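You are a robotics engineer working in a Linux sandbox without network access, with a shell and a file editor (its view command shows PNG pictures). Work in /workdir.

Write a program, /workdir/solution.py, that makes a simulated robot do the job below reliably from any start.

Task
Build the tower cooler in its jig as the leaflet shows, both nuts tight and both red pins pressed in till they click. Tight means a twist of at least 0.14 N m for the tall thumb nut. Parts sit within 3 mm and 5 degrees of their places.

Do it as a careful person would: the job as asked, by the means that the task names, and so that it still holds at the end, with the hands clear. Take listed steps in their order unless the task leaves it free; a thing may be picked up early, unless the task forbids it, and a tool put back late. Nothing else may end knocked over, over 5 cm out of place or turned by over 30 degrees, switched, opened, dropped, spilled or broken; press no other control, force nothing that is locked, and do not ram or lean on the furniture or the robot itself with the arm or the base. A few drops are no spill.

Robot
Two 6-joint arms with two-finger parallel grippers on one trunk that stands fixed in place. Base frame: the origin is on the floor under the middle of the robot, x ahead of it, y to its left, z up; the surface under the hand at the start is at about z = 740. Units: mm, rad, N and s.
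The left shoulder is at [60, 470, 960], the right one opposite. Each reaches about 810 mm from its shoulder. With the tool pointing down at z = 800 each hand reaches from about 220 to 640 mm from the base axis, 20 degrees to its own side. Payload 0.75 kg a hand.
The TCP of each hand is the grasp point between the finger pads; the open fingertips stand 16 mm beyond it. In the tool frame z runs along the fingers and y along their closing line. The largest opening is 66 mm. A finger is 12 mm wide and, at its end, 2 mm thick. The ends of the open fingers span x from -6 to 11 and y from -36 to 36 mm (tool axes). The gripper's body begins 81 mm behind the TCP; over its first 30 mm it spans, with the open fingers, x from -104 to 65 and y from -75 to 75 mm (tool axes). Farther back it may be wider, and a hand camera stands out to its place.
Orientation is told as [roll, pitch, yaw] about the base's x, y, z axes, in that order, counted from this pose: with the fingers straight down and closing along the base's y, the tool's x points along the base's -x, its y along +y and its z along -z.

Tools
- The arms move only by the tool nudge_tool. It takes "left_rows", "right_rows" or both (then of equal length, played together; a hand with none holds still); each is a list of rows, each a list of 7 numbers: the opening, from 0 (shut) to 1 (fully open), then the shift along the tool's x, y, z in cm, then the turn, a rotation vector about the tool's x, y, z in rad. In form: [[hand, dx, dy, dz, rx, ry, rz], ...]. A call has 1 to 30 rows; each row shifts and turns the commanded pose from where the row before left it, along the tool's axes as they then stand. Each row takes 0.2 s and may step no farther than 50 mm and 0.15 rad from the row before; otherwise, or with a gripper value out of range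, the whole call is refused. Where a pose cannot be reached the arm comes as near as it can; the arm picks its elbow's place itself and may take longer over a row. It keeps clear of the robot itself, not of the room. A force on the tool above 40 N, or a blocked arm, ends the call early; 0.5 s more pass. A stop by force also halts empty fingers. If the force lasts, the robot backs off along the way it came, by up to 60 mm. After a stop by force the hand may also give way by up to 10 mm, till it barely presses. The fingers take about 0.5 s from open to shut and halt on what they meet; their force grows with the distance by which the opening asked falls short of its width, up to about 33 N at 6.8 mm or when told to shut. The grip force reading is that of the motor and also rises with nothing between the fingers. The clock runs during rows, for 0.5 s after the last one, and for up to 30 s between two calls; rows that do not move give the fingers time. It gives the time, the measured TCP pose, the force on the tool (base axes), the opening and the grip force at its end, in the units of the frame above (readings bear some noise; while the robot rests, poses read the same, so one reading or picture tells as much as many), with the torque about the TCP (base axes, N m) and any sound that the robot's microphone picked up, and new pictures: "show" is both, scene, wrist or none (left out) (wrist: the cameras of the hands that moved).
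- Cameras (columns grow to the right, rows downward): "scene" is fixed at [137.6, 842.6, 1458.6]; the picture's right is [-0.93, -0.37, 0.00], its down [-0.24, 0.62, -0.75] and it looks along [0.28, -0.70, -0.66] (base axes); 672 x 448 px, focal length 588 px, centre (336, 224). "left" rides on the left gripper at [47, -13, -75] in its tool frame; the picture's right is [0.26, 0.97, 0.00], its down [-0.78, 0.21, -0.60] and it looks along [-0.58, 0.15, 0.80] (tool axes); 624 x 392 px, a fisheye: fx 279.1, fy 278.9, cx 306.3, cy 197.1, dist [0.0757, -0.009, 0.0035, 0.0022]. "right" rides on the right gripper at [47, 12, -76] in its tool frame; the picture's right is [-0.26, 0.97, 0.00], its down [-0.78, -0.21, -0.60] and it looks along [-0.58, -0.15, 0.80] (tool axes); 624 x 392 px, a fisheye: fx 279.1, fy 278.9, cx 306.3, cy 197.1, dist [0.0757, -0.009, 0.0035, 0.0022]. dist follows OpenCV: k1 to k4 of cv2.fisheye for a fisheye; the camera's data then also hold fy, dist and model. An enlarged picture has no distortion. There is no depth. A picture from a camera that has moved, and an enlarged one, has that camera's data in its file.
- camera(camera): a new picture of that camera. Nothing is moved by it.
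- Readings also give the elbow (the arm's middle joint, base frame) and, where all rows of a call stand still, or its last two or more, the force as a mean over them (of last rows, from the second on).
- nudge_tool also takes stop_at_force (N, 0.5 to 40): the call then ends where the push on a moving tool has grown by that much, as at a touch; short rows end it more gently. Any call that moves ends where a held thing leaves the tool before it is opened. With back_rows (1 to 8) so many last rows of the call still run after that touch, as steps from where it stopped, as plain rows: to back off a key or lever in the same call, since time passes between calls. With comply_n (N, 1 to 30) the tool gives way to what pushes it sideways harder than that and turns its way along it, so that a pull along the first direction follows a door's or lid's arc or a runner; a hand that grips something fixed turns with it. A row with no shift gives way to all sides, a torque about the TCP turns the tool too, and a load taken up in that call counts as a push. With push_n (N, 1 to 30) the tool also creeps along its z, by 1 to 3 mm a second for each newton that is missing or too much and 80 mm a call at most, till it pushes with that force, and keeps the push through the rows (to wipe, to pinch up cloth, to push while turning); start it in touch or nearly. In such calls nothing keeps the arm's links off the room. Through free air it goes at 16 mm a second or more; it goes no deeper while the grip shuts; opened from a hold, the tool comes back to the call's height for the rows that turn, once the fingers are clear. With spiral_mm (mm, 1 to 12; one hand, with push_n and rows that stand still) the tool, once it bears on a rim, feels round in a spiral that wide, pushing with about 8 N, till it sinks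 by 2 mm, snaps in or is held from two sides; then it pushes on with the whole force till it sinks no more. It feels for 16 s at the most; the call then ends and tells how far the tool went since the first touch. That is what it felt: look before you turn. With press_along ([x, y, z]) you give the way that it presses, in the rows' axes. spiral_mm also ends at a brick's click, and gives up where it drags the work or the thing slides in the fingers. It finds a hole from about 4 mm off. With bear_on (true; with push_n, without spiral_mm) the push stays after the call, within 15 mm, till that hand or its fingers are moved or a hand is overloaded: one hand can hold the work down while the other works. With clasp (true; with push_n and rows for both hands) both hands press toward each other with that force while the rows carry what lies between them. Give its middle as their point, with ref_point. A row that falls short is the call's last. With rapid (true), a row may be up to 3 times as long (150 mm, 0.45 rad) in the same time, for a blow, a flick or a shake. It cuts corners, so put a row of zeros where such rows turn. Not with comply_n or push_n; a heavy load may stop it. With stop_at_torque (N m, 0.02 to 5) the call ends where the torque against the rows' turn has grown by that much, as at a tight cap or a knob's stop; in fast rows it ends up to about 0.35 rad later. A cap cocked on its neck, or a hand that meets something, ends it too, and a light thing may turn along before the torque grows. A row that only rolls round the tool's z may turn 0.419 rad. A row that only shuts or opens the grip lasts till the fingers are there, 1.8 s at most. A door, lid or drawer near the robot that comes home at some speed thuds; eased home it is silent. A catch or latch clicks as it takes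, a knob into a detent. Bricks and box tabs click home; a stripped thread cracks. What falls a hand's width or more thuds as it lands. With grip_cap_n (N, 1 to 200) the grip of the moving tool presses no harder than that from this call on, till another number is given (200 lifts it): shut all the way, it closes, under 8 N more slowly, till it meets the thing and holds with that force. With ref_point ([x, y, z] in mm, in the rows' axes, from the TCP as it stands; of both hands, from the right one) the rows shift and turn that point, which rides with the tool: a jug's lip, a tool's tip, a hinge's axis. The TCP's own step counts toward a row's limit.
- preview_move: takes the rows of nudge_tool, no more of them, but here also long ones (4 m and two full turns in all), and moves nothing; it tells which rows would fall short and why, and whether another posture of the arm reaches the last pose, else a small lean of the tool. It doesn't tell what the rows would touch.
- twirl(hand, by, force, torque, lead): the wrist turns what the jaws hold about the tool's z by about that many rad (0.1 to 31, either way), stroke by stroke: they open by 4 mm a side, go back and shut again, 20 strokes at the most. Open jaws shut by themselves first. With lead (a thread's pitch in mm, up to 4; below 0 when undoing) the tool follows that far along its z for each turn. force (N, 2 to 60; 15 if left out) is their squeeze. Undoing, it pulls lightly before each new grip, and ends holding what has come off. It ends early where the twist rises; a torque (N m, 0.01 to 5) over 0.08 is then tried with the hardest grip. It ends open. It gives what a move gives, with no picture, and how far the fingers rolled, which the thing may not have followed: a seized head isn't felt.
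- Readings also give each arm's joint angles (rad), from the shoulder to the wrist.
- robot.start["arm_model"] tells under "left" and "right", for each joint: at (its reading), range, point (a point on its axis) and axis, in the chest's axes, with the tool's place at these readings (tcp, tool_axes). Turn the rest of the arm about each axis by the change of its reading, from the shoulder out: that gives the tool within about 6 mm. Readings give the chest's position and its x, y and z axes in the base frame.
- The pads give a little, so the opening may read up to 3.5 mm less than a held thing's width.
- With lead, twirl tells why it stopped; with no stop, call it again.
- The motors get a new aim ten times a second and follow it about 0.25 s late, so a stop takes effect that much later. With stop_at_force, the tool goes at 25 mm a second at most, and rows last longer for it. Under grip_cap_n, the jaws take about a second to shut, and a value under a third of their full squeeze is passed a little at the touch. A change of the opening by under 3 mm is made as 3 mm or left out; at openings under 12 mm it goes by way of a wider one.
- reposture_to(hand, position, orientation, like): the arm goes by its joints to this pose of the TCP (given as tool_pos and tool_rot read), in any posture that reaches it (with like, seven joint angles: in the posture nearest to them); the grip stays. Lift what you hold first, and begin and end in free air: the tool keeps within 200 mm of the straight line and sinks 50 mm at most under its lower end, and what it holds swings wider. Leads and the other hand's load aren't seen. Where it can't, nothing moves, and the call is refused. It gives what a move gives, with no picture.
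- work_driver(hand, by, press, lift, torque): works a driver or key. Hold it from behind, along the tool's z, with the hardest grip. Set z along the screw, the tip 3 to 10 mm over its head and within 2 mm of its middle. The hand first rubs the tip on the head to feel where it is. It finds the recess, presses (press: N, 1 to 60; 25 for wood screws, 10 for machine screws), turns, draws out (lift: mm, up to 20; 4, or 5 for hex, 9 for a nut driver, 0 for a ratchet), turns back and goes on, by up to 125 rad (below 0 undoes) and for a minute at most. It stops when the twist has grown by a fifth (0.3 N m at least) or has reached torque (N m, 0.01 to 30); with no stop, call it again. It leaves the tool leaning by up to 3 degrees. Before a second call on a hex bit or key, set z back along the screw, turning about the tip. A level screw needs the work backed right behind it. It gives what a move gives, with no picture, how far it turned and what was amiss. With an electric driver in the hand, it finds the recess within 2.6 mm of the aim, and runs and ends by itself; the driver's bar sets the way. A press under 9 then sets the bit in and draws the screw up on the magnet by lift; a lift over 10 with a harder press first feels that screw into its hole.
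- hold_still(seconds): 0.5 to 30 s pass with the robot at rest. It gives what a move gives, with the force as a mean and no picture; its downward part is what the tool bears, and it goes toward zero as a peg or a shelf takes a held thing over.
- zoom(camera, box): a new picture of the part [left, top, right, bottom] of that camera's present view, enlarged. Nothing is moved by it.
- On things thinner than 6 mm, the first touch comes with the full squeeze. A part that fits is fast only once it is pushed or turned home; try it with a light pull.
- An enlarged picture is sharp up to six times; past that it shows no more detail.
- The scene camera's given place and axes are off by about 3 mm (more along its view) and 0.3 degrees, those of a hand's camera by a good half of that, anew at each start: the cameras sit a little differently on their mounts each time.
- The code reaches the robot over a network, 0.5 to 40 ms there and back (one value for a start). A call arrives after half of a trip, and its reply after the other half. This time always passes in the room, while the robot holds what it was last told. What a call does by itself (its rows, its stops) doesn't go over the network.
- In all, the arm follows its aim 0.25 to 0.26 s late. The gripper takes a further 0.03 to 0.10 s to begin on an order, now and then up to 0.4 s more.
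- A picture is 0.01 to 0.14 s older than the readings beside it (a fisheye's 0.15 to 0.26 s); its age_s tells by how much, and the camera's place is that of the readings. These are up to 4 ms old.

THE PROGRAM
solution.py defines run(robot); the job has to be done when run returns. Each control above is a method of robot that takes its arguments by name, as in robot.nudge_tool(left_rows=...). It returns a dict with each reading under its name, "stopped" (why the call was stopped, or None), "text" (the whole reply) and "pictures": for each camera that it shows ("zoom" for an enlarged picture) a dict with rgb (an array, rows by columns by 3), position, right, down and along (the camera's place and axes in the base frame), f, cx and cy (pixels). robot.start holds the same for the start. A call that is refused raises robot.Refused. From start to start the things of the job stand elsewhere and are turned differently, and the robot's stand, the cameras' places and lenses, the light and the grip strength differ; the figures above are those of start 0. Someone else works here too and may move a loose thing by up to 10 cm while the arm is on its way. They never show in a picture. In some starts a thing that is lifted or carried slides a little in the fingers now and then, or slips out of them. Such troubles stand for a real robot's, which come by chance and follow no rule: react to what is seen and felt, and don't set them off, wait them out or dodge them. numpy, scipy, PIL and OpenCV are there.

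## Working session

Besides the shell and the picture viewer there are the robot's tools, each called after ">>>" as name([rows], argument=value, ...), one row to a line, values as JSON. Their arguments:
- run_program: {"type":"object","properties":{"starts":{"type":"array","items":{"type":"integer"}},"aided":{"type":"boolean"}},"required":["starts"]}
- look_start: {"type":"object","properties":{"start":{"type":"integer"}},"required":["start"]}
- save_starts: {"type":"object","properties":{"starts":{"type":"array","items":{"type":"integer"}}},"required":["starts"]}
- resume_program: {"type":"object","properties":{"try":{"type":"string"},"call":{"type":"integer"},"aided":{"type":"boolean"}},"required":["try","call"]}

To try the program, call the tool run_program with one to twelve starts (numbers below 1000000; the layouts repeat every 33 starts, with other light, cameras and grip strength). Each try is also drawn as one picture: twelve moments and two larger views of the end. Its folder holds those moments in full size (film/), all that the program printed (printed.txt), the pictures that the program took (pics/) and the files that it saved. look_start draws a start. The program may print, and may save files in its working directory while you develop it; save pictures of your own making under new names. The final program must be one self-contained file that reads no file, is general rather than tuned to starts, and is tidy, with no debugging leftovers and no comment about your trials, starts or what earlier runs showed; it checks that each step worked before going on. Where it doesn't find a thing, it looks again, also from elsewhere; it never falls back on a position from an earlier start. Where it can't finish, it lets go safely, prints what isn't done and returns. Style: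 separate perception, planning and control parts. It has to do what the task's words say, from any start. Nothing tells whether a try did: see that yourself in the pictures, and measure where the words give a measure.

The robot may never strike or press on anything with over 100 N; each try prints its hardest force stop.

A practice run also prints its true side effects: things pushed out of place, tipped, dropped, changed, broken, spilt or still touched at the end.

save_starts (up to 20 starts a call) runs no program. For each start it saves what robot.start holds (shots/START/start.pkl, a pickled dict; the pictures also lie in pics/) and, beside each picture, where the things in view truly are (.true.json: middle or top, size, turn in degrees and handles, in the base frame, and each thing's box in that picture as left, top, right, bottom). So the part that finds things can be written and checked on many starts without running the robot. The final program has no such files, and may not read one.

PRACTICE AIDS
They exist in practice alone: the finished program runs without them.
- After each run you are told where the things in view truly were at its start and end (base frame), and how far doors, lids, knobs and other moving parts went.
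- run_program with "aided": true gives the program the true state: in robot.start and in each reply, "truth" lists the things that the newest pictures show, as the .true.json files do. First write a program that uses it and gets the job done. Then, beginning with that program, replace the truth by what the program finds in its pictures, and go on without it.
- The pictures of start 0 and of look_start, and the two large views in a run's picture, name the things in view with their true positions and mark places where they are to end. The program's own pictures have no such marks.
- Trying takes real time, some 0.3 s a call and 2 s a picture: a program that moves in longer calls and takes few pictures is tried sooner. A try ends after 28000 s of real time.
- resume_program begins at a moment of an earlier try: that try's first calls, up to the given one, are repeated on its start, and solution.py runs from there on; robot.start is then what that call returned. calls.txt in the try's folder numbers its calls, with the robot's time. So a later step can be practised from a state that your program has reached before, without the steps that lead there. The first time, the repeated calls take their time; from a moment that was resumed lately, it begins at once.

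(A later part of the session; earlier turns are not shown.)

```bash
cd /workdir; cat src/g_arm.py src/k_job.py
```

```text
# =====================================================================================
# Control: moving one arm and taking its pictures
# =====================================================================================

class Arm:
    """Drives one hand by rows.

    A soft joint trails its command by an amount that hangs on the way it last moved, its
    `heading`. That amount is added to every command; `trim` learns what the model lacks."""

    STIFFNESS = np.array([100.0, 550, 450, 25, 70, 25])
    LEARNING = np.array([0.55, 0.35, 0.45, 0.5, 0.45, 0.5])

    def __init__(self, robot, world, hand):
        self.robot, self.world, self.hand, self.chain, self.name = robot, world, hand, hand.chain, hand.name
        self.opening, self.reply = FULL_OPENING, robot.start
        self.goal = self.turning_point = self.command = hand.reading
        self.heading, self.trim = np.ones(6), np.zeros((2, 6))
        self.parked, self.gripped, self.clicks = False, None, 0

    def take(self, reply):
        self.reply = reply
        self.clicks += any(sound in str(reply.get("heard")) for sound in ("snap", "click"))
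        for hand in self.world.hands:
            hand.read(reply)
        self.world.moved(self.hand, self.hand.reading)
        return reply

    def holds(self):
        """Whether the shut fingers still stand as far apart as when they gripped."""
        return self.opening == 0 and self.gripped is not None and self.hand.width > max(self.gripped - 2.5, 1.5)

    def band(self, reading):
        """How far the command has to lead each joint to move it back, and to move it ahead."""
        _, T, axes, points = self.chain.links(reading)
        weight = 1.6 + (points[2] - points[1] + T[:3, 3] - points[3]) @ np.cross(axes[1], UP) / 208
        return self.trim + rad([[-0.12, -weight, -0.6, -0.1, -0.2, -0.15],
                                [0.12, -0.12 * weight, -0.1, 0.1, 0.12, 0.15]])

    def trailing(self, reading):
        back, ahead = self.band(reading)
        return np.where(self.heading > 0, ahead, back)

    def command_for(self, reading):
        """The command that brings the joints on from the last goal to these readings."""
        travel = (reading - self.turning_point) * self.heading
        self.heading = np.where(travel < -rad(0.06), -self.heading, self.heading)
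        self.turning_point = np.where((travel > 0) | (travel < -rad(0.06)), reading, self.turning_point)
        self.trim *= np.exp(-np.abs(reading - self.goal) * (3, 0.7, 1.5, 3, 3, 3))
        self.goal = reading
        return reading + self.trailing(reading)

    def reposture(self, reading):
        """Go by the joints to these readings; that also makes the commanded pose known again."""
        command = self.command_for(reading)
        T = self.chain.pose(command)
        turn = Rotation.from_matrix(T[:3, :3] @ POINTING_DOWN).as_euler("xyz")
        self.take(self.robot.reposture_to(hand=self.name, position=T[:3, 3].tolist(), orientation=turn.tolist(),
                                          like=np.insert(command, 2, 0).tolist()))
        self.command = command

    def rows_to(self, commands):
        """Rows through the commands, split where a step would be too long."""
        rows, aim = [], self.chain.pose(self.command)
        for self.command in commands:
            start, end = aim, self.chain.pose(self.command)
            change = gap(start, end)
            longest = 0.148 if np.abs(change[:5]).max() > 1e-9 else 0.4
            parts = int(max(norm(change[:3]) / 49, norm(change[3:]) / longest)) + 1
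            for part in range(1, parts + 1):
                row, aim = gap(aim, start @ step(change * part / parts)), start @ step(change * part / parts)
                rows.append([self.opening / FULL_OPENING, *(row[:3] / 10).tolist(), *row[3:].tolist()])
        return rows

    def play(self, rows, **options):
        """Play the rows. A stop that the options do not ask for, a pose out of reach or a lost load is a mishap."""
        load = self.hand.load if self.holds() else None
        for first in range(0, len(rows), 30):
            reply = self.take(self.robot.nudge_tool(**{self.name + "_rows": rows[first:first + 30]}, **options))
            debug_arm(self)
            stop = reply["stopped"] or ("out of reach" if "out of reach" in reply["text"] else "")
            if stop:
                self.trim[:] = 0
                self.reposture(self.hand.reading)
            if load and (not self.holds() or "left the tool" in stop):
                self.gripped = None
                raise Mishap(f"the {load.kind} slipped out of the {self.name} hand")
            if stop and not ("stop_at_torque" in options and ("torque" in stop or "left the tool" in stop)):
                raise Mishap(f"the {self.name} arm was stopped: {stop}")
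        return reply

    def send(self, commands):
        return self.play(self.rows_to(commands))

    def follow(self, path, speed=200.0, rest=0):
        """Move along true joint angles at this speed (mm/s), more slowly near both ends."""
        self.parked = False
        path = np.array([self.goal] + [q - self.hand.error() for q in path])
        tools = [self.chain.pose(q) for q in path]
        steps = [gap(A, B) for A, B in zip(tools, tools[1:])]
        run = np.r_[0, np.cumsum([max(norm(s[:3]), 300 * norm(s[3:])) + 1e-6 for s in steps])]
        pace = np.minimum(0.2 * speed, 14 + 0.6 * np.minimum(run, run[-1] - run))
        time = np.r_[0, np.cumsum(np.diff(run) * 2 / (pace[1:] + pace[:-1]))]
        marks = np.linspace(0, time[-1], int(time[-1] + 0.8) + 1 + (time[-1] < 0.2))[1:]
        commands = [self.command_for(np.array([np.interp(mark, time, joint) for joint in path.T])) for mark in marks]
        return self.send(commands + commands[-1:] * rest)

    def planned(self):
        """The true joint angles that the arm was last sent to."""
        return self.goal + self.hand.error()

    def line(self, T, speed=100.0, rest=0):
        return self.follow(straight(self.chain, self.chain.pose(self.planned()), T), speed, rest)

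    def travel(self, room, q, rest=1):
        opening = self.hand.width if self.hand.load else max(self.opening, self.hand.width)
        return self.follow(route(room, self.hand, self.planned(), q, opening), 200.0, rest)

    def force(self):
        return np.array(self.reply[self.name + "_force"])

    def ease(self, T, learn=True):
        """One short step to T, making up for part of what the last one fell short by; gives the upward force."""
        if learn:
            self.trim[(self.heading > 0).astype(int), np.arange(6)] += self.LEARNING * (self.goal - self.hand.reading)
        self.send([self.command_for(self.chain.joints(T) - self.hand.error())])
        debug("  eased", self.hand.where()[:3, 3] - T[:3, 3], self.force()[2])
        return self.force()[2]

    def give(self, T, force):
        """How far the joints give way when the tool at T pushes with this force (base axes)."""
        return self.chain.slopes(self.chain.joints(T))[:3].T @ (force @ T[:3, :3]) / 1000 / self.STIFFNESS

    def press(self, poses, forces):
        """Go through poses that the tool is about at, and push with these forces."""
        commands = []
        for T, force in zip(poses, forces):
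            self.goal = self.turning_point = self.chain.joints(T) - self.hand.error()
            commands.append(self.goal + self.trailing(self.goal) + self.give(T, force))
        return self.send(commands)

    def wipe(self, start, pull, push):
        """Keep pushing down with this force while the tool is shifted against friction."""
        tools = [shift(*(pull * part)) @ start for part in np.linspace(0, 1, int(norm(pull) / 7) + 3)]
        force = push * (0.1 * unit(pull) - UP)
        self.goal = self.turning_point = self.chain.joints(start) - self.hand.error()
        self.send([self.command_for(self.chain.joints(T) - self.hand.error()) + self.give(T, force) for T in tools])

    def set_opening(self, opening, rows=1):
        self.opening, self.gripped = float(np.clip(opening, 0, FULL_OPENING)), None
        self.send([self.command] * rows)
        self.gripped = self.hand.width

    def poise(self, T):
        """Tell each joint the middle of its friction at T, where rolling and gripping do not make it creep."""
        self.goal = self.turning_point = self.chain.joints(T) - self.hand.error()
        self.trim[:] = 0
        self.poised, self.drift = self.goal + self.band(self.goal).mean(0), np.zeros(6)

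    def centre(self, T):
        """While poised, let the joints with little friction make up for part of the miss; gives that miss."""
        now, light = self.hand.where(), [0, 2, 3, 4]
        miss = carry(inv(now), carry(T, (0, 0, FINGER_TIP))) - (0, 0, FINGER_TIP)
        slopes = (adjoint(shift(z=-FINGER_TIP)) @ self.chain.slopes(self.hand.joints()))[:3, light]
        self.drift[light] = np.clip(self.drift[light] + 0.4 * np.linalg.pinv(slopes) @ miss, -rad(2), rad(2))
        debug("  centre", miss, np.degrees(self.drift), np.degrees(self.hand.reading - self.command))
        return norm(miss)

    def roll(self, opening, angle, **options):
        """While poised, set the opening and then roll to this angle; gives the reply."""
        aim = self.poised + self.drift + (0, 0, 0, 0, 0, self.chain.side * angle)
        start = np.r_[aim[:5], self.command[5]]
        rows = self.rows_to([start]) if (start != self.command).any() else []
        if opening != self.opening:
            self.opening = opening
            rows += self.rows_to([start])
        self.goal = self.turning_point = np.r_[self.goal[:5], aim[5]]
        parts = int(abs(aim[5] - start[5]) / 0.22) + 1 if options else 1
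        return self.play(rows + self.rows_to(np.linspace(start, aim, parts + 1)[1:]), **options)

    def twist(self):
        """The torque against a clockwise roll."""
        return -float(np.array(self.reply[self.name + "_torque"]) @ read_pose(self.reply, self.name)[:3, 2])

    def look(self, point, radius):
        """An enlarged picture of what lies within the radius of the point."""
        hand, lens = self.hand, self.hand.lens
        seen = carry(inv(hand.where() @ hand.mount.T), point)
        depth = max(seen[2], 0.4 * norm(seen))
        half = float(np.clip(radius * norm(seen) / depth ** 2, 0.17, 0.9))
        rays = np.clip(seen[:2] / depth, half - 2, 2 - half) + half * np.array([[-1, 0], [1, 0], [0, -0.3], [0, 0.3]])
        K = np.array([[lens["f"], 0, lens["cx"]], [0, lens["fy"], lens["cy"]], [0, 0, 1.0]])
        uv = cv2.fisheye.distortPoints(rays[None], K, np.array(lens["dist"], float))[0]
        height, width = lens["rgb"].shape[:2]
        top = float(np.clip(uv[2, 1], 0, height - 12))
        box = [max(uv[0, 0], 0.0), top, min(uv[1, 0], width), np.clip(uv[3, 1], top + 12, height)]
        picture = self.robot.zoom(camera=self.name, box=[float(v) for v in box])["pictures"]["zoom"]
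        view = View(picture, None)
        view.hand, view.reading = hand, self.chain.joints(camera_pose(picture) @ inv(hand.given_mount))
        view.screens = [(shape, inv(hand.mount.T) @ T, 2.0) for shape, T in fingers_at(hand.width)]
        hand.reading = view.reading
        self.world.aim_view(view)
        return view


# =====================================================================================
# The job, step by step
# =====================================================================================

class Job:
    """Takes the leaflet's steps one after the other."""

    def __init__(self, robot):
        self.robot, self.world, self.to_do, self.done = robot, World(robot.start), leaflet_steps(), []
        self.arms = [Arm(robot, self.world, hand) for hand in self.world.hands]
        self.scout = Scout(self.world, self.arms)
        self.planner = Planner(self.world, self.scout.table)
        self.tower = self.handler = self.seat = self.trouble = None

    def mishaps(self):
        """What is worth another try; that includes a picture which leaves a fit without an answer."""
        return Mishap, self.robot.Refused, ArithmeticError, ValueError, cv2.error

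    def persist(self, action, *args, tries=10):
        """Do the action; after a mishap, find out how things stand and do it again."""
        self.trouble = None
        for _ in range(tries):
            try:
                if self.trouble:
                    self.recover()
                return action(*args)
            except self.mishaps() as trouble:
                print(f"{trouble}; trying again")
                debug("TROUBLE", repr(trouble), "" if isinstance(trouble, Mishap) else traceback.format_exc())
                self.trouble = trouble
        raise Stuck(str(self.trouble))

    def recover(self):
        """Free the hands, and find what has gone astray."""
        astray = [self.trouble.thing] if isinstance(self.trouble, Misplaced) else []
        for arm in self.arms:
            astray += self.free(arm)
        for thing in astray:
            self.scout.find_again(thing)

    def free(self, arm):
        """Lift the hand clear and put its load down; gives a list of what it has lost."""
        if arm.parked or self.handler is None:
            return []
        arm.reposture(arm.hand.reading)
        lost = self.account_for(arm.hand.load) if arm.hand.load and not arm.holds() else []
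        self.handler.rise_clear(arm, max(20, int(TABLE + 110 - arm.hand.where()[2, 3])))
        if arm.hand.load:
            self.handler.put_aside(arm)
        return lost

    def account_for(self, thing):
        """A part that has slipped is looked for in its seat if it was over it; else it is astray."""
        seat, T = self.seat or self.to_do[0], inv(self.tower.jig.T) @ thing.where()
        target = min(seat.T @ seat.kind.twins, key=lambda twin: norm(gap(twin, T)[3:]))
        if thing.kind is seat.kind and norm((T - target)[:2, 3]) < 4:
            self.tower.enter(seat, thing, target)
            return []
        self.world.forget(thing)
        return [thing]

    def loose(self, kind):
        """The parts of the kind that are still to be built in; one that is stuck in the jig comes first."""
        things = [thing for thing in self.world.all(kind) if thing not in self.tower.parts.values()]
        return [thing for thing in things if thing.parent is self.tower.jig] or things

    def relay(self, thing, move):
        debug("MOVE", thing.kind, thing.middle(), move.hand.name, "relay", round(move.cost, 1), move.target[:3, 3], "lean", np.degrees(lean_of(thing.where() @ move.grip.T)).round(), np.degrees(lean_of(move.grip.T)).round())
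        arm = self.scout.call(move.hand)
        self.handler.pick(arm, thing, move.grip)
        self.handler.lay_down(arm, thing, [move.target])

    def clear_around(self, thing):
        """Carry off one of the loose parts next to the thing; gives whether there was a way to."""
        seats = {seat.kind: seat for seat in self.to_do}
        for other in neighbours(self.world, thing, 40):
            move = other.kind in seats and self.planner.moves(other, seats[other.kind])[1]()
            if move and norm(move.target[:2, 3] - thing.middle()[:2]) > 170:
                self.relay(other, move)
                return True
        return False

    def bring_nearer(self, thing, move):
        """Carry the thing by the move or, without one, drag it or make room for that; gives whether there was a way."""
        if move:
            self.relay(thing, move)
            return True
        plan = self.planner.drag(thing)
        if plan is None and self.clear_around(thing):
            return True
        plan = plan or self.planner.drag(thing, True)
        if plan:
            self.handler.drag(thing, *plan)
        return plan is not None

    def make_way(self):
        """Move the parts that the growing tower would shut in to where they can be reached."""
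        planner, jig, left = self.planner, self.tower.jig, []
        for index, seat in enumerate(self.to_do):
            tower = [carry(jig.T @ other.home, other.kind.shape.cloud) for other in self.to_do[:index]]
            for _ in range(10 * (self.to_do[index - 1].kind is not seat.kind)):
                near = [thing for thing in self.loose(seat.kind)
                        if thing not in left and norm(thing.middle() - jig.middle()) < 260]
                thing = next((thing for thing in near if planner.shut_in(thing, tower)), None)
                if thing is None:
                    break
                debug("RESCUE", thing.kind, thing.middle())
                if not self.bring_nearer(thing, planner.moves(thing, seat, tower)[1]()):
                    left.append(thing)

    def fetch(self, seat):
        """Get a part for the seat into a grip in which it can be seated."""
        for _ in range(12):
            if not self.scout.seek(seat.kind, sum(other.kind is seat.kind for other in self.tower.parts) + 1):
                raise Stuck(f"no {seat.kind} was found")
            things = self.loose(seat.kind)
            thing, move, direct = self.planner.choose(things, seat)
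            if move and direct:
                debug("MOVE", thing.kind, thing.middle(), move.hand.name, "direct", round(move.cost, 1), "lean", np.degrees(lean_of(thing.where() @ move.grip.T)).round(), np.degrees(lean_of(move.grip.T)).round())
                arm = self.scout.call(move.hand)
                self.handler.pick(arm, thing, move.grip)
                return arm, thing
            if not any(self.bring_nearer(other, move) for other in ([thing] if move else things)):
                break
        raise Misplaced(things[0], "seems to be out of reach")

    def fit_part(self, seat):
        """Seat the part unless it is there, check it, and fasten it if it is a nut or a pin."""
        handler, tower, self.seat = self.handler, self.tower, seat
        if seat not in tower.parts:
            handler.seat_part(*self.fetch(seat), seat)
        sits = handler.inspect(seat, seat.travel)
        if not sits and not seat.travel and tower.in_line(seat):
            handler.poke(seat, (4, 7))
            sits = handler.inspect(seat)
        if not sits and not (seat.travel and tower.in_line(seat)):
            tower.parts.pop(seat)
            raise Mishap(f"the {seat.kind} does not sit in its place")
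        if seat.travel:
            (screw_down if seat.kind is NUT else press_home)(handler, seat)
        tower.settle(seat)

    def take_step(self, seat):
        """Fit a part, after checking the loose ones that it will shut in, and after a mishap the last one too."""
        if seat not in self.tower.parts:
            for other in self.done:
                if not other.travel and (seat.covers(other) or self.trouble and other is self.done[-1]):
                    self.fit_part(other)
        self.fit_part(seat)

    def prepare(self):
        """Calibrate the hands, find all things, and move those that the tower would shut in."""
        self.persist(self.scout.survey, tries=4)
        self.tower = Tower(self.world)
        self.handler = Handler(self.scout, self.planner, self.tower)
        self.persist(self.make_way)

    def advance(self):
        """Take the next step."""
        for arm in self.arms:
            arm.clicks = 0
        self.persist(self.take_step, self.to_do[0])
        self.done.append(self.to_do.pop(0))

    def withdraw(self):
        """Put down what is still held, and take both hands away."""
        for arm, again in itertools.product(self.arms, range(3)):
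            try:
                if again or self.to_do:
                    self.free(arm)
                self.scout.park(arm)
            except self.mishaps() as trouble:
                print(trouble)


def run(robot):
    job = Job(robot)
    try:
        job.prepare()
        while job.to_do:
            job.advance()
    except Exception as trouble:
        print(f"Giving up: {trouble}")
    job.withdraw()
    print("Not done: " + ", ".join(seat.kind.name for seat in job.to_do) if job.to_do else "The cooler is built.")
```

```bash
cd /workdir; cat src/f_plan.py
```

```text
# =====================================================================================
# Planning: room, viewpoints, routes and grips
# =====================================================================================

class Mishap(Exception):
    """A step went otherwise than planned; it may work when tried again."""


TRUNK = (Shape().box((0, 181), 600, (TABLE, 845))
         .box((0, 140), (380, 560), (845, 960)).box((0, 140), (-560, -380), (845, 960)).done(50))
HAND_CLOUD = palm_shape().add(*fingers_at(FULL_OPENING)[0]).add(*fingers_at(FULL_OPENING)[1]).done(16).cloud


def lean_of(T):
    return np.arccos(np.clip(-T[..., 2, 2], -1, 1))


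class Room:
    """The space that the things leave free as they stand now, above the given floor."""

    def __init__(self, world, apart=(), floor=TABLE, spare=2.0, more=()):
        self.clouds = [carry(thing.where(), thing.shape.cloud) for thing in world.things
                       if thing not in apart and not isinstance(thing.parent, Hand)] + list(more)
        self.lows = np.reshape([cloud.min(0) for cloud in self.clouds], (-1, 3))
        self.highs = np.reshape([cloud.max(0) for cloud in self.clouds], (-1, 3))
        self.floor, self.spare = floor, spare

    def distance(self, shape, W, limit, floor_spare=0.0):
        corners = carry(W, shape.corners)
        low, high = corners.min(0), corners.max(0)
        least = min(limit, low[2] - self.floor + floor_spare)
        for index in np.flatnonzero((self.lows < high + limit).all(1) & (self.highs > low - limit).all(1)):
            cloud = self.clouds[index]
            cloud = cloud[((cloud > low - limit) & (cloud < high + limit)).all(1)]
            if len(cloud) and least > -3:
                least = min(least, shape.distance(carry(inv(W), cloud), max(least, 0.1)))
        return least

    def highest(self, spot, reach):
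        """The height of the highest thing near the spot."""
        return max((height_near(cloud, spot, reach) for cloud in self.clouds), default=TABLE)

    def clearance(self, chain, q, opening, limit=8.0, load=None):
        """The room round the arm; the farther a link is from the fingers, the more it needs."""
        forearm, T, _, _ = chain.links(q)
        bodies = [(shape, T @ U, 0.0, 3.0) for shape, U in fingers_at(opening)]
        bodies += [(PALM, T, self.spare, 0.0), (FOREARM, forearm, 10.0, 0.0)]
        limit = TRUNK.distance(carry(chain.pose(q - chain.offset.value), HAND_CLOUD), limit + 2) - 2
        if load is not None:
            bodies.append((load.shape, T @ load.T, 0.0, 0.0))
            limit = TRUNK.distance(carry(T @ load.T, load.shape.corners), limit)
        for shape, W, spare, floor_spare in bodies:
            limit = min(limit, self.distance(shape, W, limit + spare, floor_spare) - spare)
            if limit < -2:
                break
        return limit


def neighbours(world, thing, within):
    """The loose parts that come so near the thing."""
    cloud = carry(thing.where(), thing.shape.cloud)
    return [other for other in world.things if other is not thing and other.parent is None and other.kind in PARTS
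            and other.shape.distance(carry(inv(other.T), cloud), within) < within]


def is_covered(world, thing):
    """Whether a loose part lies on the thing."""
    room = Room(world, set(world.things) - set(neighbours(world, thing, 4)), floor=0)
    return any(room.distance(thing.shape, shift(z=rise) @ thing.where(), 1) < -1.5 for rise in (5, 10, 16))


def steepness(way):
    """The cost of looking at something from this way, when a view from straight above is best."""
    return (np.arccos(min(way[2], 1)) / 0.4) ** 2


def slant(way, best=rad(25)):
    """The same, when a view from aside is best."""
    return ((np.arccos(min(way[2], 1)) - best) / 0.25) ** 2


def viewpoint(room, hand, point, distance, unlike=(), dislike=steepness):
    """Joint angles at which the camera sees the point from a way that is liked, and unlike from these tool poses."""
    chain, eye, squint = hand.chain, hand.mount.T[:3, 3], rad(14)
    back = np.arctan2(*(chain.shoulder - point)[1::-1])
    ways = [(0.0, 0.0)] + list(itertools.product(rad([14, 27, 40, 52]), back + rad([0, 45, -45, 100, -100, 180])))
    turns = np.array([rot_z(side) @ rot_y(tilt) @ rot_z(roll) @ POINTING_DOWN @ rot_y(squint)
                      for tilt, side in ways for roll in rad(24) * np.arange(15)])
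    poses = np.array([pose(R, point - R @ (eye + distance * rot_y(-squint)[:, 2])) for R in turns])
    angles, rays = chain.joints(poses), turns @ rot_y(-squint)[:, 2]
    cost = chain.strain(poses) + np.repeat([dislike(-ray) for ray in rays[::15]], 15)
    cost += 0.4 * np.abs(angles - hand.joints()).max(1)
    for T in unlike:
        cost += 3 * np.exp(np.einsum("ijk,jk->i", turns, T[:3, :3]) - 3)
        cost += 2 * np.exp(-(np.linalg.norm(rays - T[:3, :3] @ rot_y(-squint)[:, 2], axis=1) / 0.25) ** 2)
    for index in np.argsort(cost)[:60]:
        if np.isfinite(cost[index]) and room.clearance(chain, angles[index], FULL_OPENING, 25) > 20:
            return angles[index]
    return None


def between(chain, a, b, pitch=12.0):
    """Joint angles from a to b, b included, in small steps of the tool."""
    travel = norm(chain.pose(a)[:3, 3] - chain.pose(b)[:3, 3]) + 150 * np.abs(b - a).max()
    return list(np.linspace(a, b, int(travel / pitch) + 2)[1:])


def straight(chain, A, B, pitch=5.0):
    """Joint angles along the tool's straight line from A to B, B included."""
    change = gap(A, B)
    count = int((norm(change[:3]) + 150 * norm(change[3:])) / pitch) + 1
    return list(chain.joints(np.array([A @ step(change * t) for t in np.arange(1, count + 1) / count]), 602))


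def route(room, hand, start, end, opening):
    """The lowest way between two postures that keeps clear of everything."""
    chain = hand.chain
    A, B = chain.pose(start), chain.pose(end)
    if norm(A[:3, 3] - B[:3, 3]) < 1 and np.abs(start - end).max() < 0.01:
        return [end]
    roomy = 14.0
    ends = [room.clearance(chain, q, opening, roomy, hand.load) for q in (start, end)]

    def free(path, widening):
        tools = np.array([chain.pose(q)[:3, 3] for q in [start] + path])
        turns = np.abs(np.diff([start] + path, axis=0)).max(1)
        run = np.cumsum(np.linalg.norm(np.diff(tools, axis=0), axis=1) + 60 * turns)
        need = np.minimum(roomy, np.minimum(ends[0] + widening * run, ends[1] + widening * (run[-1] - run)) - 1.5)
        need = np.maximum(need, min(*ends, 3.5) - 1.5)
        order = np.argsort(np.arange(len(path)) * 0.618 % 1)
        return all(room.clearance(chain, path[i], opening, max(need[i], 0) + 0.5, hand.load) >= need[i] for i in order)

    def rise(T, level, backwards):
        way = -T[:3, 2] if backwards else UP
        return shift(*(way * max(level - T[2, 3], 0) / max(way[2], 0.5))) @ T

    lowest = min(A[2, 3], B[2, 3])
    levels = lowest + np.array([0, 25, 55, 90, 130, 175, 230, 300])
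    for widening, level, backwards in itertools.product((0.08, 0.02, -0.03), levels, (False, True)):
        up, down = (straight(chain, T, rise(T, level, backwards), 10) for T in (A, B))
        path = up + between(chain, up[-1], down[-1]) + down[-2::-1] + [end]
        if (widening < 0 or chain.play(np.array(path)).min() > -0.05) and free(path, widening):
            return path
    raise Mishap(f"no free way for the {hand.name} hand")


def present_grip(hand):
    """The grip in which the hand holds its load, as a list."""
    return [Grip(inv(hand.load.T), hand.width, 0)]


class Holds:
    """What it costs one hand to hold a kind of part at each of some poses, by each of its grips.

    The tool has to get to the given heights over the pose and `back` behind it. Reach is
    weighed at once; room is checked only for the holds that come into question.
    Grips that are given have been taken already, and make do with less room."""

    def __init__(self, room, hand, kind, poses, heights, back, gap_mm, lean_weight, grips=None):
        self.room, self.hand, self.heights, self.back, self.gap = room, hand, heights, back, gap_mm
        self.grips, self.need = (kind.grips, 0.8) if grips is None else (grips, -0.7)
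        self.parts = np.array(poses)[:, None] @ kind.twins
        self.tools = self.parts[:, None] @ np.array([grip.T for grip in self.grips])[:, None]
        lean = lean_of(self.tools)
        self.cost = np.where(lean < rad(80), lean_weight * lean ** 2, np.inf)
        for cost, tools in zip(self.cost, self.tools):
            able = np.isfinite(cost)
            cost[able] += np.max([hand.chain.strain(T) for T in self.stations(tools[able])], axis=0)
        for T in hand.shunned:
            near = np.linalg.norm(self.tools[..., :3, 3] - T[:3, 3], axis=-1) < 70
            self.cost += 6 * near * np.exp(4 * (np.einsum("...jk,jk", self.tools[..., :3, :3], T[:3, :3]) - 3))
        self.checked = np.zeros(self.cost.shape, bool)

    def stations(self, T):
        return [shift(z=h) @ T for h in self.heights] + ([T @ shift(z=-self.back)] if self.back else [])

    def best(self):
        """The least cost for each pose and grip."""
        return self.cost.min(2)

    def cheapest(self, extra=0.0):
        """The index of the best hold, with an extra cost for each pose; None if there is none."""
        while True:
            costs = self.best() + np.reshape(extra, (-1, 1))
            place, grip = np.unravel_index(costs.argmin(), costs.shape)
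            if not np.isfinite(costs.min()):
                return None
            if self.confirm(place, grip):
                return self.choice(place, grip)

    def choice(self, place, grip):
        return place, grip, int(self.cost[place, grip].argmin())

    def confirm(self, place, grip):
        """Whether the best twin's cost already counts its room; if not, it does from now on."""
        index, chain = self.choice(place, grip), self.hand.chain
        if self.checked[index]:
            return True
        room, width = 5.0, self.grips[grip].width
        tool, wide = self.tools[index], min(width + 2 * self.gap, FULL_OPENING)
        on_the_way = [(tool @ shift(z=-back), wide) for back in np.arange(14, self.back, 14)]
        for T, opening in [*itertools.product(self.stations(tool), (wide, width - 2)), *on_the_way]:
            room = min(room, self.room.clearance(chain, chain.joints(T), opening, room)) if room > self.need else room
        self.cost[index] += ((5 - room) / 2.5) ** 2 if room > self.need else np.inf
        self.checked[index] = True
        return False


class Transfer:
    """One hand's move of a part from one of the `take` poses to one of the `put` poses, in one grip."""

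    def __init__(self, take, put):
        self.take, self.put, self.hand = take, put, take.hand
        self.liking = np.array([grip.cost for grip in take.grips])

    def costs(self):
        """The cost for each pair of poses and each grip."""
        return self.take.best()[:, None] + self.put.best()[None] + self.liking

    def confirm(self, source, target, grip):
        return self.take.confirm(source, grip) and self.put.confirm(target, grip)

    def plan(self, source, target, grip, cost):
        index, part, chosen = self.take.choice(source, grip), self.take.parts[source, 0], self.take.grips[grip]
        grip = Grip(inv(part) @ self.take.tools[index], chosen.width, chosen.cost)
        return Move(self.hand, grip, self.put.parts[target, 0], cost)


class Move:
    """Which hand takes a part in which grip, and where it puts it."""

    def __init__(self, hand, grip, target, cost):
        self.hand, self.grip, self.target, self.cost = hand, grip, target, cost


def cheapest(*stages):
    """The first move of the best chain, or None. A stage holds each hand's transfer, and ends where the next begins."""
    while True:
        costs, onward = [np.array([transfer.costs() for transfer in stage]) for stage in stages], [np.zeros(1)]
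        for cost in costs[::-1]:
            onward.insert(0, (cost.min((0, 3)) + onward[0]).min(1))
        if not np.isfinite(onward[0][0]):
            return None
        source, chain = 0, []
        for stage, cost, rest in zip(stages, costs, onward[1:]):
            total = cost[:, source] + rest[:, None]
            which, target, grip = np.unravel_index(total.argmin(), total.shape)
            chain.append((stage[which], source, target, grip))
            source = target
        if all(transfer.confirm(*index) for transfer, *index in chain):
            return chain[0][0].plan(*chain[0][1:], float(onward[0][0]))


class Planner:
    """Chooses how to get a part to its seat."""

    BACK_OFF, PICK_GAP, RELEASE_GAP = 55.0, 5.0, 3.0

    def __init__(self, world, table):
        self.world, self.table = world, table

    def taking(self, room, hand, kind, poses, lift=30.0):
        return Holds(room, hand, kind, poses, (0, lift), self.BACK_OFF, self.PICK_GAP, 2.0)

    def seating(self, room, hand, seat, target, grips=None):
        heights = seat.short, (seat.short + seat.entry) / 2, seat.entry + 25
        return Holds(room, hand, seat.kind, [target], heights, 0, self.RELEASE_GAP, 4.0, grips)

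    def laying(self, room, hand, kind, poses, grips=None):
        holds = Holds(room, hand, kind, poses, (0, 30), 0, self.PICK_GAP, 2.0, grips)
        holds.cost += self.table.brink(np.array(poses)[:, :3, 3])[:, None, None]
        return holds

    def free_spots(self, room, kind, near):
        """Yield points on the table that may have room for the kind, the nearest and roomiest first."""
        table, taken = self.table, np.ones(self.table.SIZE, np.uint8)
        for cloud in room.clouds:
            taken[table.cells(cloud)] = 0
        free = cv2.distanceTransform(cv2.erode(taken, np.ones((3, 3))), cv2.DIST_L2, 5) * table.CELL + table.CELL
        free = np.minimum(free, table.inland - 10)
        cost = np.linalg.norm(table.points[..., :2] - near[:2], axis=2) + 20 * table.brink(table.points)
        cost += 3 * np.maximum(kind.shape.radius + 30 - free, 0)
        cost[free < kind.shape.radius / 2 + 12] = np.inf
        while np.isfinite(cost.min()):
            spot = table.points[np.unravel_index(cost.argmin(), cost.shape)]
            cost[np.linalg.norm(table.points - spot, axis=2) < 45] = np.inf
            yield spot

    def resting_poses(self, room, thing, near):
        """Where the thing could wait: a pipe in the rack, and any part at free spots, turned every way."""
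        kind, poses, upward = thing.kind, [], thing.where()[2, 2]
        if kind is PIPE:
            slots = [self.world.all(RACK)[0].T @ shift(x, 0, 4.5) for x in RACK_PLACES]
            others = [pipe.where()[:3, 3] for pipe in self.world.all(PIPE) if pipe is not thing]
            poses = [W for W in slots if all(norm(other - W[:3, 3]) > 15 for other in others)]
            if upward > 0.7:
                return poses
        rests = kind.rests[:2 if kind is NUT or upward < -0.7 else 1]
        rests = rests + [UPRIGHT] * (kind is PIN and isinstance(thing.parent, Hand))
        if all(abs(rest[2, 2] - upward) > 0.6 for rest in rests):
            rests.append(kind.nearest_rest(thing.where()))
        for spot, rest in ((spot, rest) for spot in self.free_spots(room, kind, near) for rest in rests):
            middle = carry(rest, kind.shape.middle) * (1, 1, 0)
            yaws = rad(np.arange(0, 360 / (len(kind.twins) if rest[2, 2] > 0.99 else 1), 22.5))
            turned = [pose(rot_z(yaw), spot - rot_z(yaw) @ middle) @ rest for yaw in yaws]
            poses += [W for W in turned
                      if room.distance(kind.shape, W, 9, 20) > 8 and self.table.carries(carry(W, kind.shape.corners))]
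            if len(poses) > 80:
                break
        return poses

    def leaving_poses(self, room, thing):
        """Where a held thing could be left just as it leans now: at free spots, on the table or a little over it."""
        W, middle = thing.where(), thing.middle()
        W = shift(-middle[0], -middle[1], -carry(W, thing.shape.corners)[:, 2].min()) @ W
        spots = itertools.islice(self.free_spots(room, thing.kind, middle), 5)
        ways = itertools.product(spots, rad(np.arange(0, 360, 45)), (0, 8))
        return [pose(rot_z(yaw), spot + height * UP) @ W for spot, yaw, height in ways]

    def shut_in(self, thing, tower):
        """Whether no hand could take the thing once these clouds stand in the jig, even with all other parts gone."""
        later = Room(self.world, [other for other in self.world.things if other.kind in PARTS], more=tower)
        return not any(self.taking(later, hand, thing.kind, [thing.where()]).cheapest() for hand in self.world.hands)

    def huddle(self, thing, shove):
        """The thing and, with `shove`, the loose parts that lie against it, which the fingers may push aside."""
        return [thing] + (neighbours(self.world, thing, 12) if shove else [])

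    def pulls(self, thing, room):
        """The shifts along the table for which the thing has room."""
        W, middle = thing.where(), thing.middle()
        need = min(2.0, room.distance(thing.shape, W, 4, 20) - 1)
        margin = 45 if self.table.carries(middle, 50) else 14

        def free(pull):
            roomy = room.distance(thing.shape, shift(*pull) @ W, 4, 20) > need
            return roomy and self.table.carries(middle + 1.2 * pull, margin)

        rays = [[rot_z(way)[:, 0] * length for length in range(10, 161, 10)] for way in rad(np.arange(0, 360, 15))]
        return np.reshape([pull for ray in rays for pull in list(itertools.takewhile(free, ray))[1:]], (-1, 3))

    def drag(self, thing, partway=False, shove=False):
        """For a thing that no grip reaches: a hand, its pose with the fingertips on the thing, and a level shift.

        Best is a shift to where the thing can be gripped. With `partway`, one toward the place that the hands
        reach well will do; with `shove`, one that pushes other parts aside."""
        world, room = self.world, Room(self.world, self.huddle(thing, shove))
        pulls, spots, options = self.pulls(thing, room), thing.top_spots(), []
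        for hand in world.hands if len(pulls) else ():
            if best_poke(room, hand, spots, (30 * UP, 0 * UP), 52)[1] is None:
                continue
            gain = norm(thing.middle()[:2] - self.meeting_place(hand))
            gain -= np.linalg.norm((thing.middle() + pulls)[:, :2] - self.meeting_place(hand), axis=1)
            options += [(60 - gain[index] / 10, hand, pulls[index]) for index in np.flatnonzero(gain * partway > 8)]
            for taker in world.hands:
                holds = self.taking(room, taker, thing.kind, [shift(*pull) @ thing.where() for pull in pulls])
                for hold in itertools.islice(iter(lambda: holds.cheapest(np.linalg.norm(pulls, axis=1) / 30), None), 3):
                    options.append((holds.cost[hold] + norm(pulls[hold[0]]) / 30, hand, pulls[hold[0]]))
                    holds.cost[np.linalg.norm(pulls - pulls[hold[0]], axis=1) < 25] = np.inf
        tried = []
        for _, hand, pull in sorted(options, key=lambda option: option[0]):
            if len(tried) < 30 and all(other is not hand or norm(pull - before) > 18 for other, before in tried):
                tried.append((hand, pull))
                way = np.linspace(0 * pull, pull, int(norm(pull) / 22) + 2)
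                T = best_poke(room, hand, spots, (30 * UP, *way), 52)[1]
                if T is not None:
                    return hand, T, pull
        return self.drag(thing, True, True) if partway and not shove else None

    @staticmethod
    def meeting_place(hand=None):
        """A point that both hands reach well, or this one a little better."""
        return np.array([310.0, -40.0 * hand.chain.side if hand else 0.0])

    def moves(self, thing, seat, tower=(), shove=False):
        """The best direct move of the thing to its seat, and a function for the best first move of a relay.

        `tower` holds the clouds of what will have been built between the relay's two moves."""
        world, kind = self.world, thing.kind
        room, later = Room(world, [thing]), Room(world, [thing], more=tower)
        about = Room(world, self.huddle(thing, shove))
        takes = [self.taking(about, hand, kind, [thing.where()], 45.0 if thing.parent else 30.0)
                 for hand in world.hands]
        seats = [self.seating(later, hand, seat, world.all(JIG)[0].T @ seat.T) for hand in world.hands]

        def by_relay():
            reaching = [take.hand for take in takes if np.isfinite(take.cost).any()]
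            poses = self.resting_poses(room, thing, self.meeting_place(reaching[0] if len(reaching) == 1 else None))
            if not poses:
                return None
            lays = [self.laying(room, hand, kind, poses) for hand in world.hands]
            retakes = [self.taking(later, hand, kind, poses) for hand in world.hands]
            first, second, last = (list(map(Transfer, *ends))
                                   for ends in ((takes, lays), (retakes, lays), (retakes, seats)))
            return cheapest(first, last) or cheapest(first, second, last)

        return cheapest(list(map(Transfer, takes, seats))), by_relay

    def choose(self, things, seat, shove=False):
        """One of the things, its next move (None if no grip reaches it), and whether that leads to the seat."""
        things = [thing for thing in things if not is_covered(self.world, thing)] or things
        options = [(thing, *self.moves(thing, seat, shove=shove)) for thing in things]
        options.sort(key=lambda option: option[1].cost if option[1] else np.inf)
        first, direct, _ = options[0]
        if direct is None or direct.cost > 9:
            for thing, _, by_relay in options:
                move = by_relay()
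                if move and (direct is None or move.cost + 3 < direct.cost):
                    return thing, move, False
        return (first, direct, True) if direct or shove else self.choose(things, seat, True)


def rolls_about(room, chain, axis, need):
    """The longest run of free tool poses that roll about the axis with the closing line nearly level."""
    tools = axis @ ROLLS
    angles, best = chain.joints(tools), []
    able = np.isfinite(chain.strain(tools)) & (np.abs(tools[:, 2, 1]) < np.sin(rad(10)))
    free = [ok and room.clearance(chain, q, NUT_HEAD + 5, 4) > need for ok, q in zip(able, angles)]
    for first in np.flatnonzero(free):
        run, after = [first], (first + 1) % len(ROLLS)
        while len(run) < 34 and free[after] and (angles[after, 5] - angles[run[-1], 5]) * chain.side > 0:
            run, after = run + [after], (after + 1) % len(ROLLS)
        best = max(best, run, key=len)
    return tools[best]


def best_stroke(world, nut, foot):
    """The hand and the tool's poses for a long roll that turns the nut, with as little lean as reach allows.

    A deep grip well within reach is tried first, then ever tighter ones."""
    room, best = Room(world, [nut], spare=-1.5), (0.0, None, None)
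    for height, reach, need, enough in ((25.5, 580, 2, 11), (29.5, 587, 2, 4), (29.5, 587, 1, 3),
                                        (30, 593, 1, 3), (31, 597, -0.5, 0)):
        for hand, side in itertools.product(world.hands, rad(np.arange(0, 360, 6))):
            axes = np.array([pose(rot_z(side) @ rot_y(lean) @ POINTING_DOWN, foot + height * UP)
                             for lean in rad(np.arange(40))])
            axes = axes @ shift(z=4 - FINGER_TIP)
            within = np.flatnonzero(hand.chain.span(axes) < reach)
            if len(within) and (within[0] or not side):
                tools = rolls_about(room, hand.chain, axes[within[0]], need)
                merit = min(len(tools) - 1, 24) * (1 - 1.5 * lean_of(axes[within[0]]) ** 2 - 0.003 * within[0])
                if merit > best[0]:
                    best = merit, hand, tools
        if best[0] > enough:
            break
    debug("stroke", height, reach, need, best[0])
    return best[1:]


def best_poke(room, hand, points, shifts, most_lean):
    """The cost and the tool's pose at which the fingertips best bear on one of the points, with room for the shifts."""
    ways = itertools.product(*(rad(np.arange(0, end, by)) for end, by in ((most_lean + 1, 4), (360, 15), (360, 45))))
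    turns = np.array([pose(rot_z(side) @ rot_y(lean) @ POINTING_DOWN @ rot_z(roll)) for lean, side, roll in ways])
    edges = np.c_[-np.tanh(turns[:, 2, :2] / 0.12) * (4.5, POKING_OPENING / 2 + 1), np.full(len(turns), FINGER_TIP)]
    turns[:, :3, 3] = -np.einsum("ijk,ik->ij", turns[:, :3, :3], edges)
    tools = np.concatenate([shift(*point) @ turns for point in points])
    cost = 6 * lean_of(tools) ** 2 + 12 * tools[:, 2, 1] ** 2
    cost += np.max([hand.chain.strain(shift(*by) @ tools) for by in shifts], axis=0)
    for index in np.argsort(cost)[:min(600, np.isfinite(cost).sum())]:
        postures = (hand.chain.joints(shift(*by) @ tools[index]) for by in shifts[::-1])
        if all(room.clearance(hand.chain, q, POKING_OPENING, 4) > 3 for q in postures):
            return cost[index], tools[index]
    return np.inf, None
```

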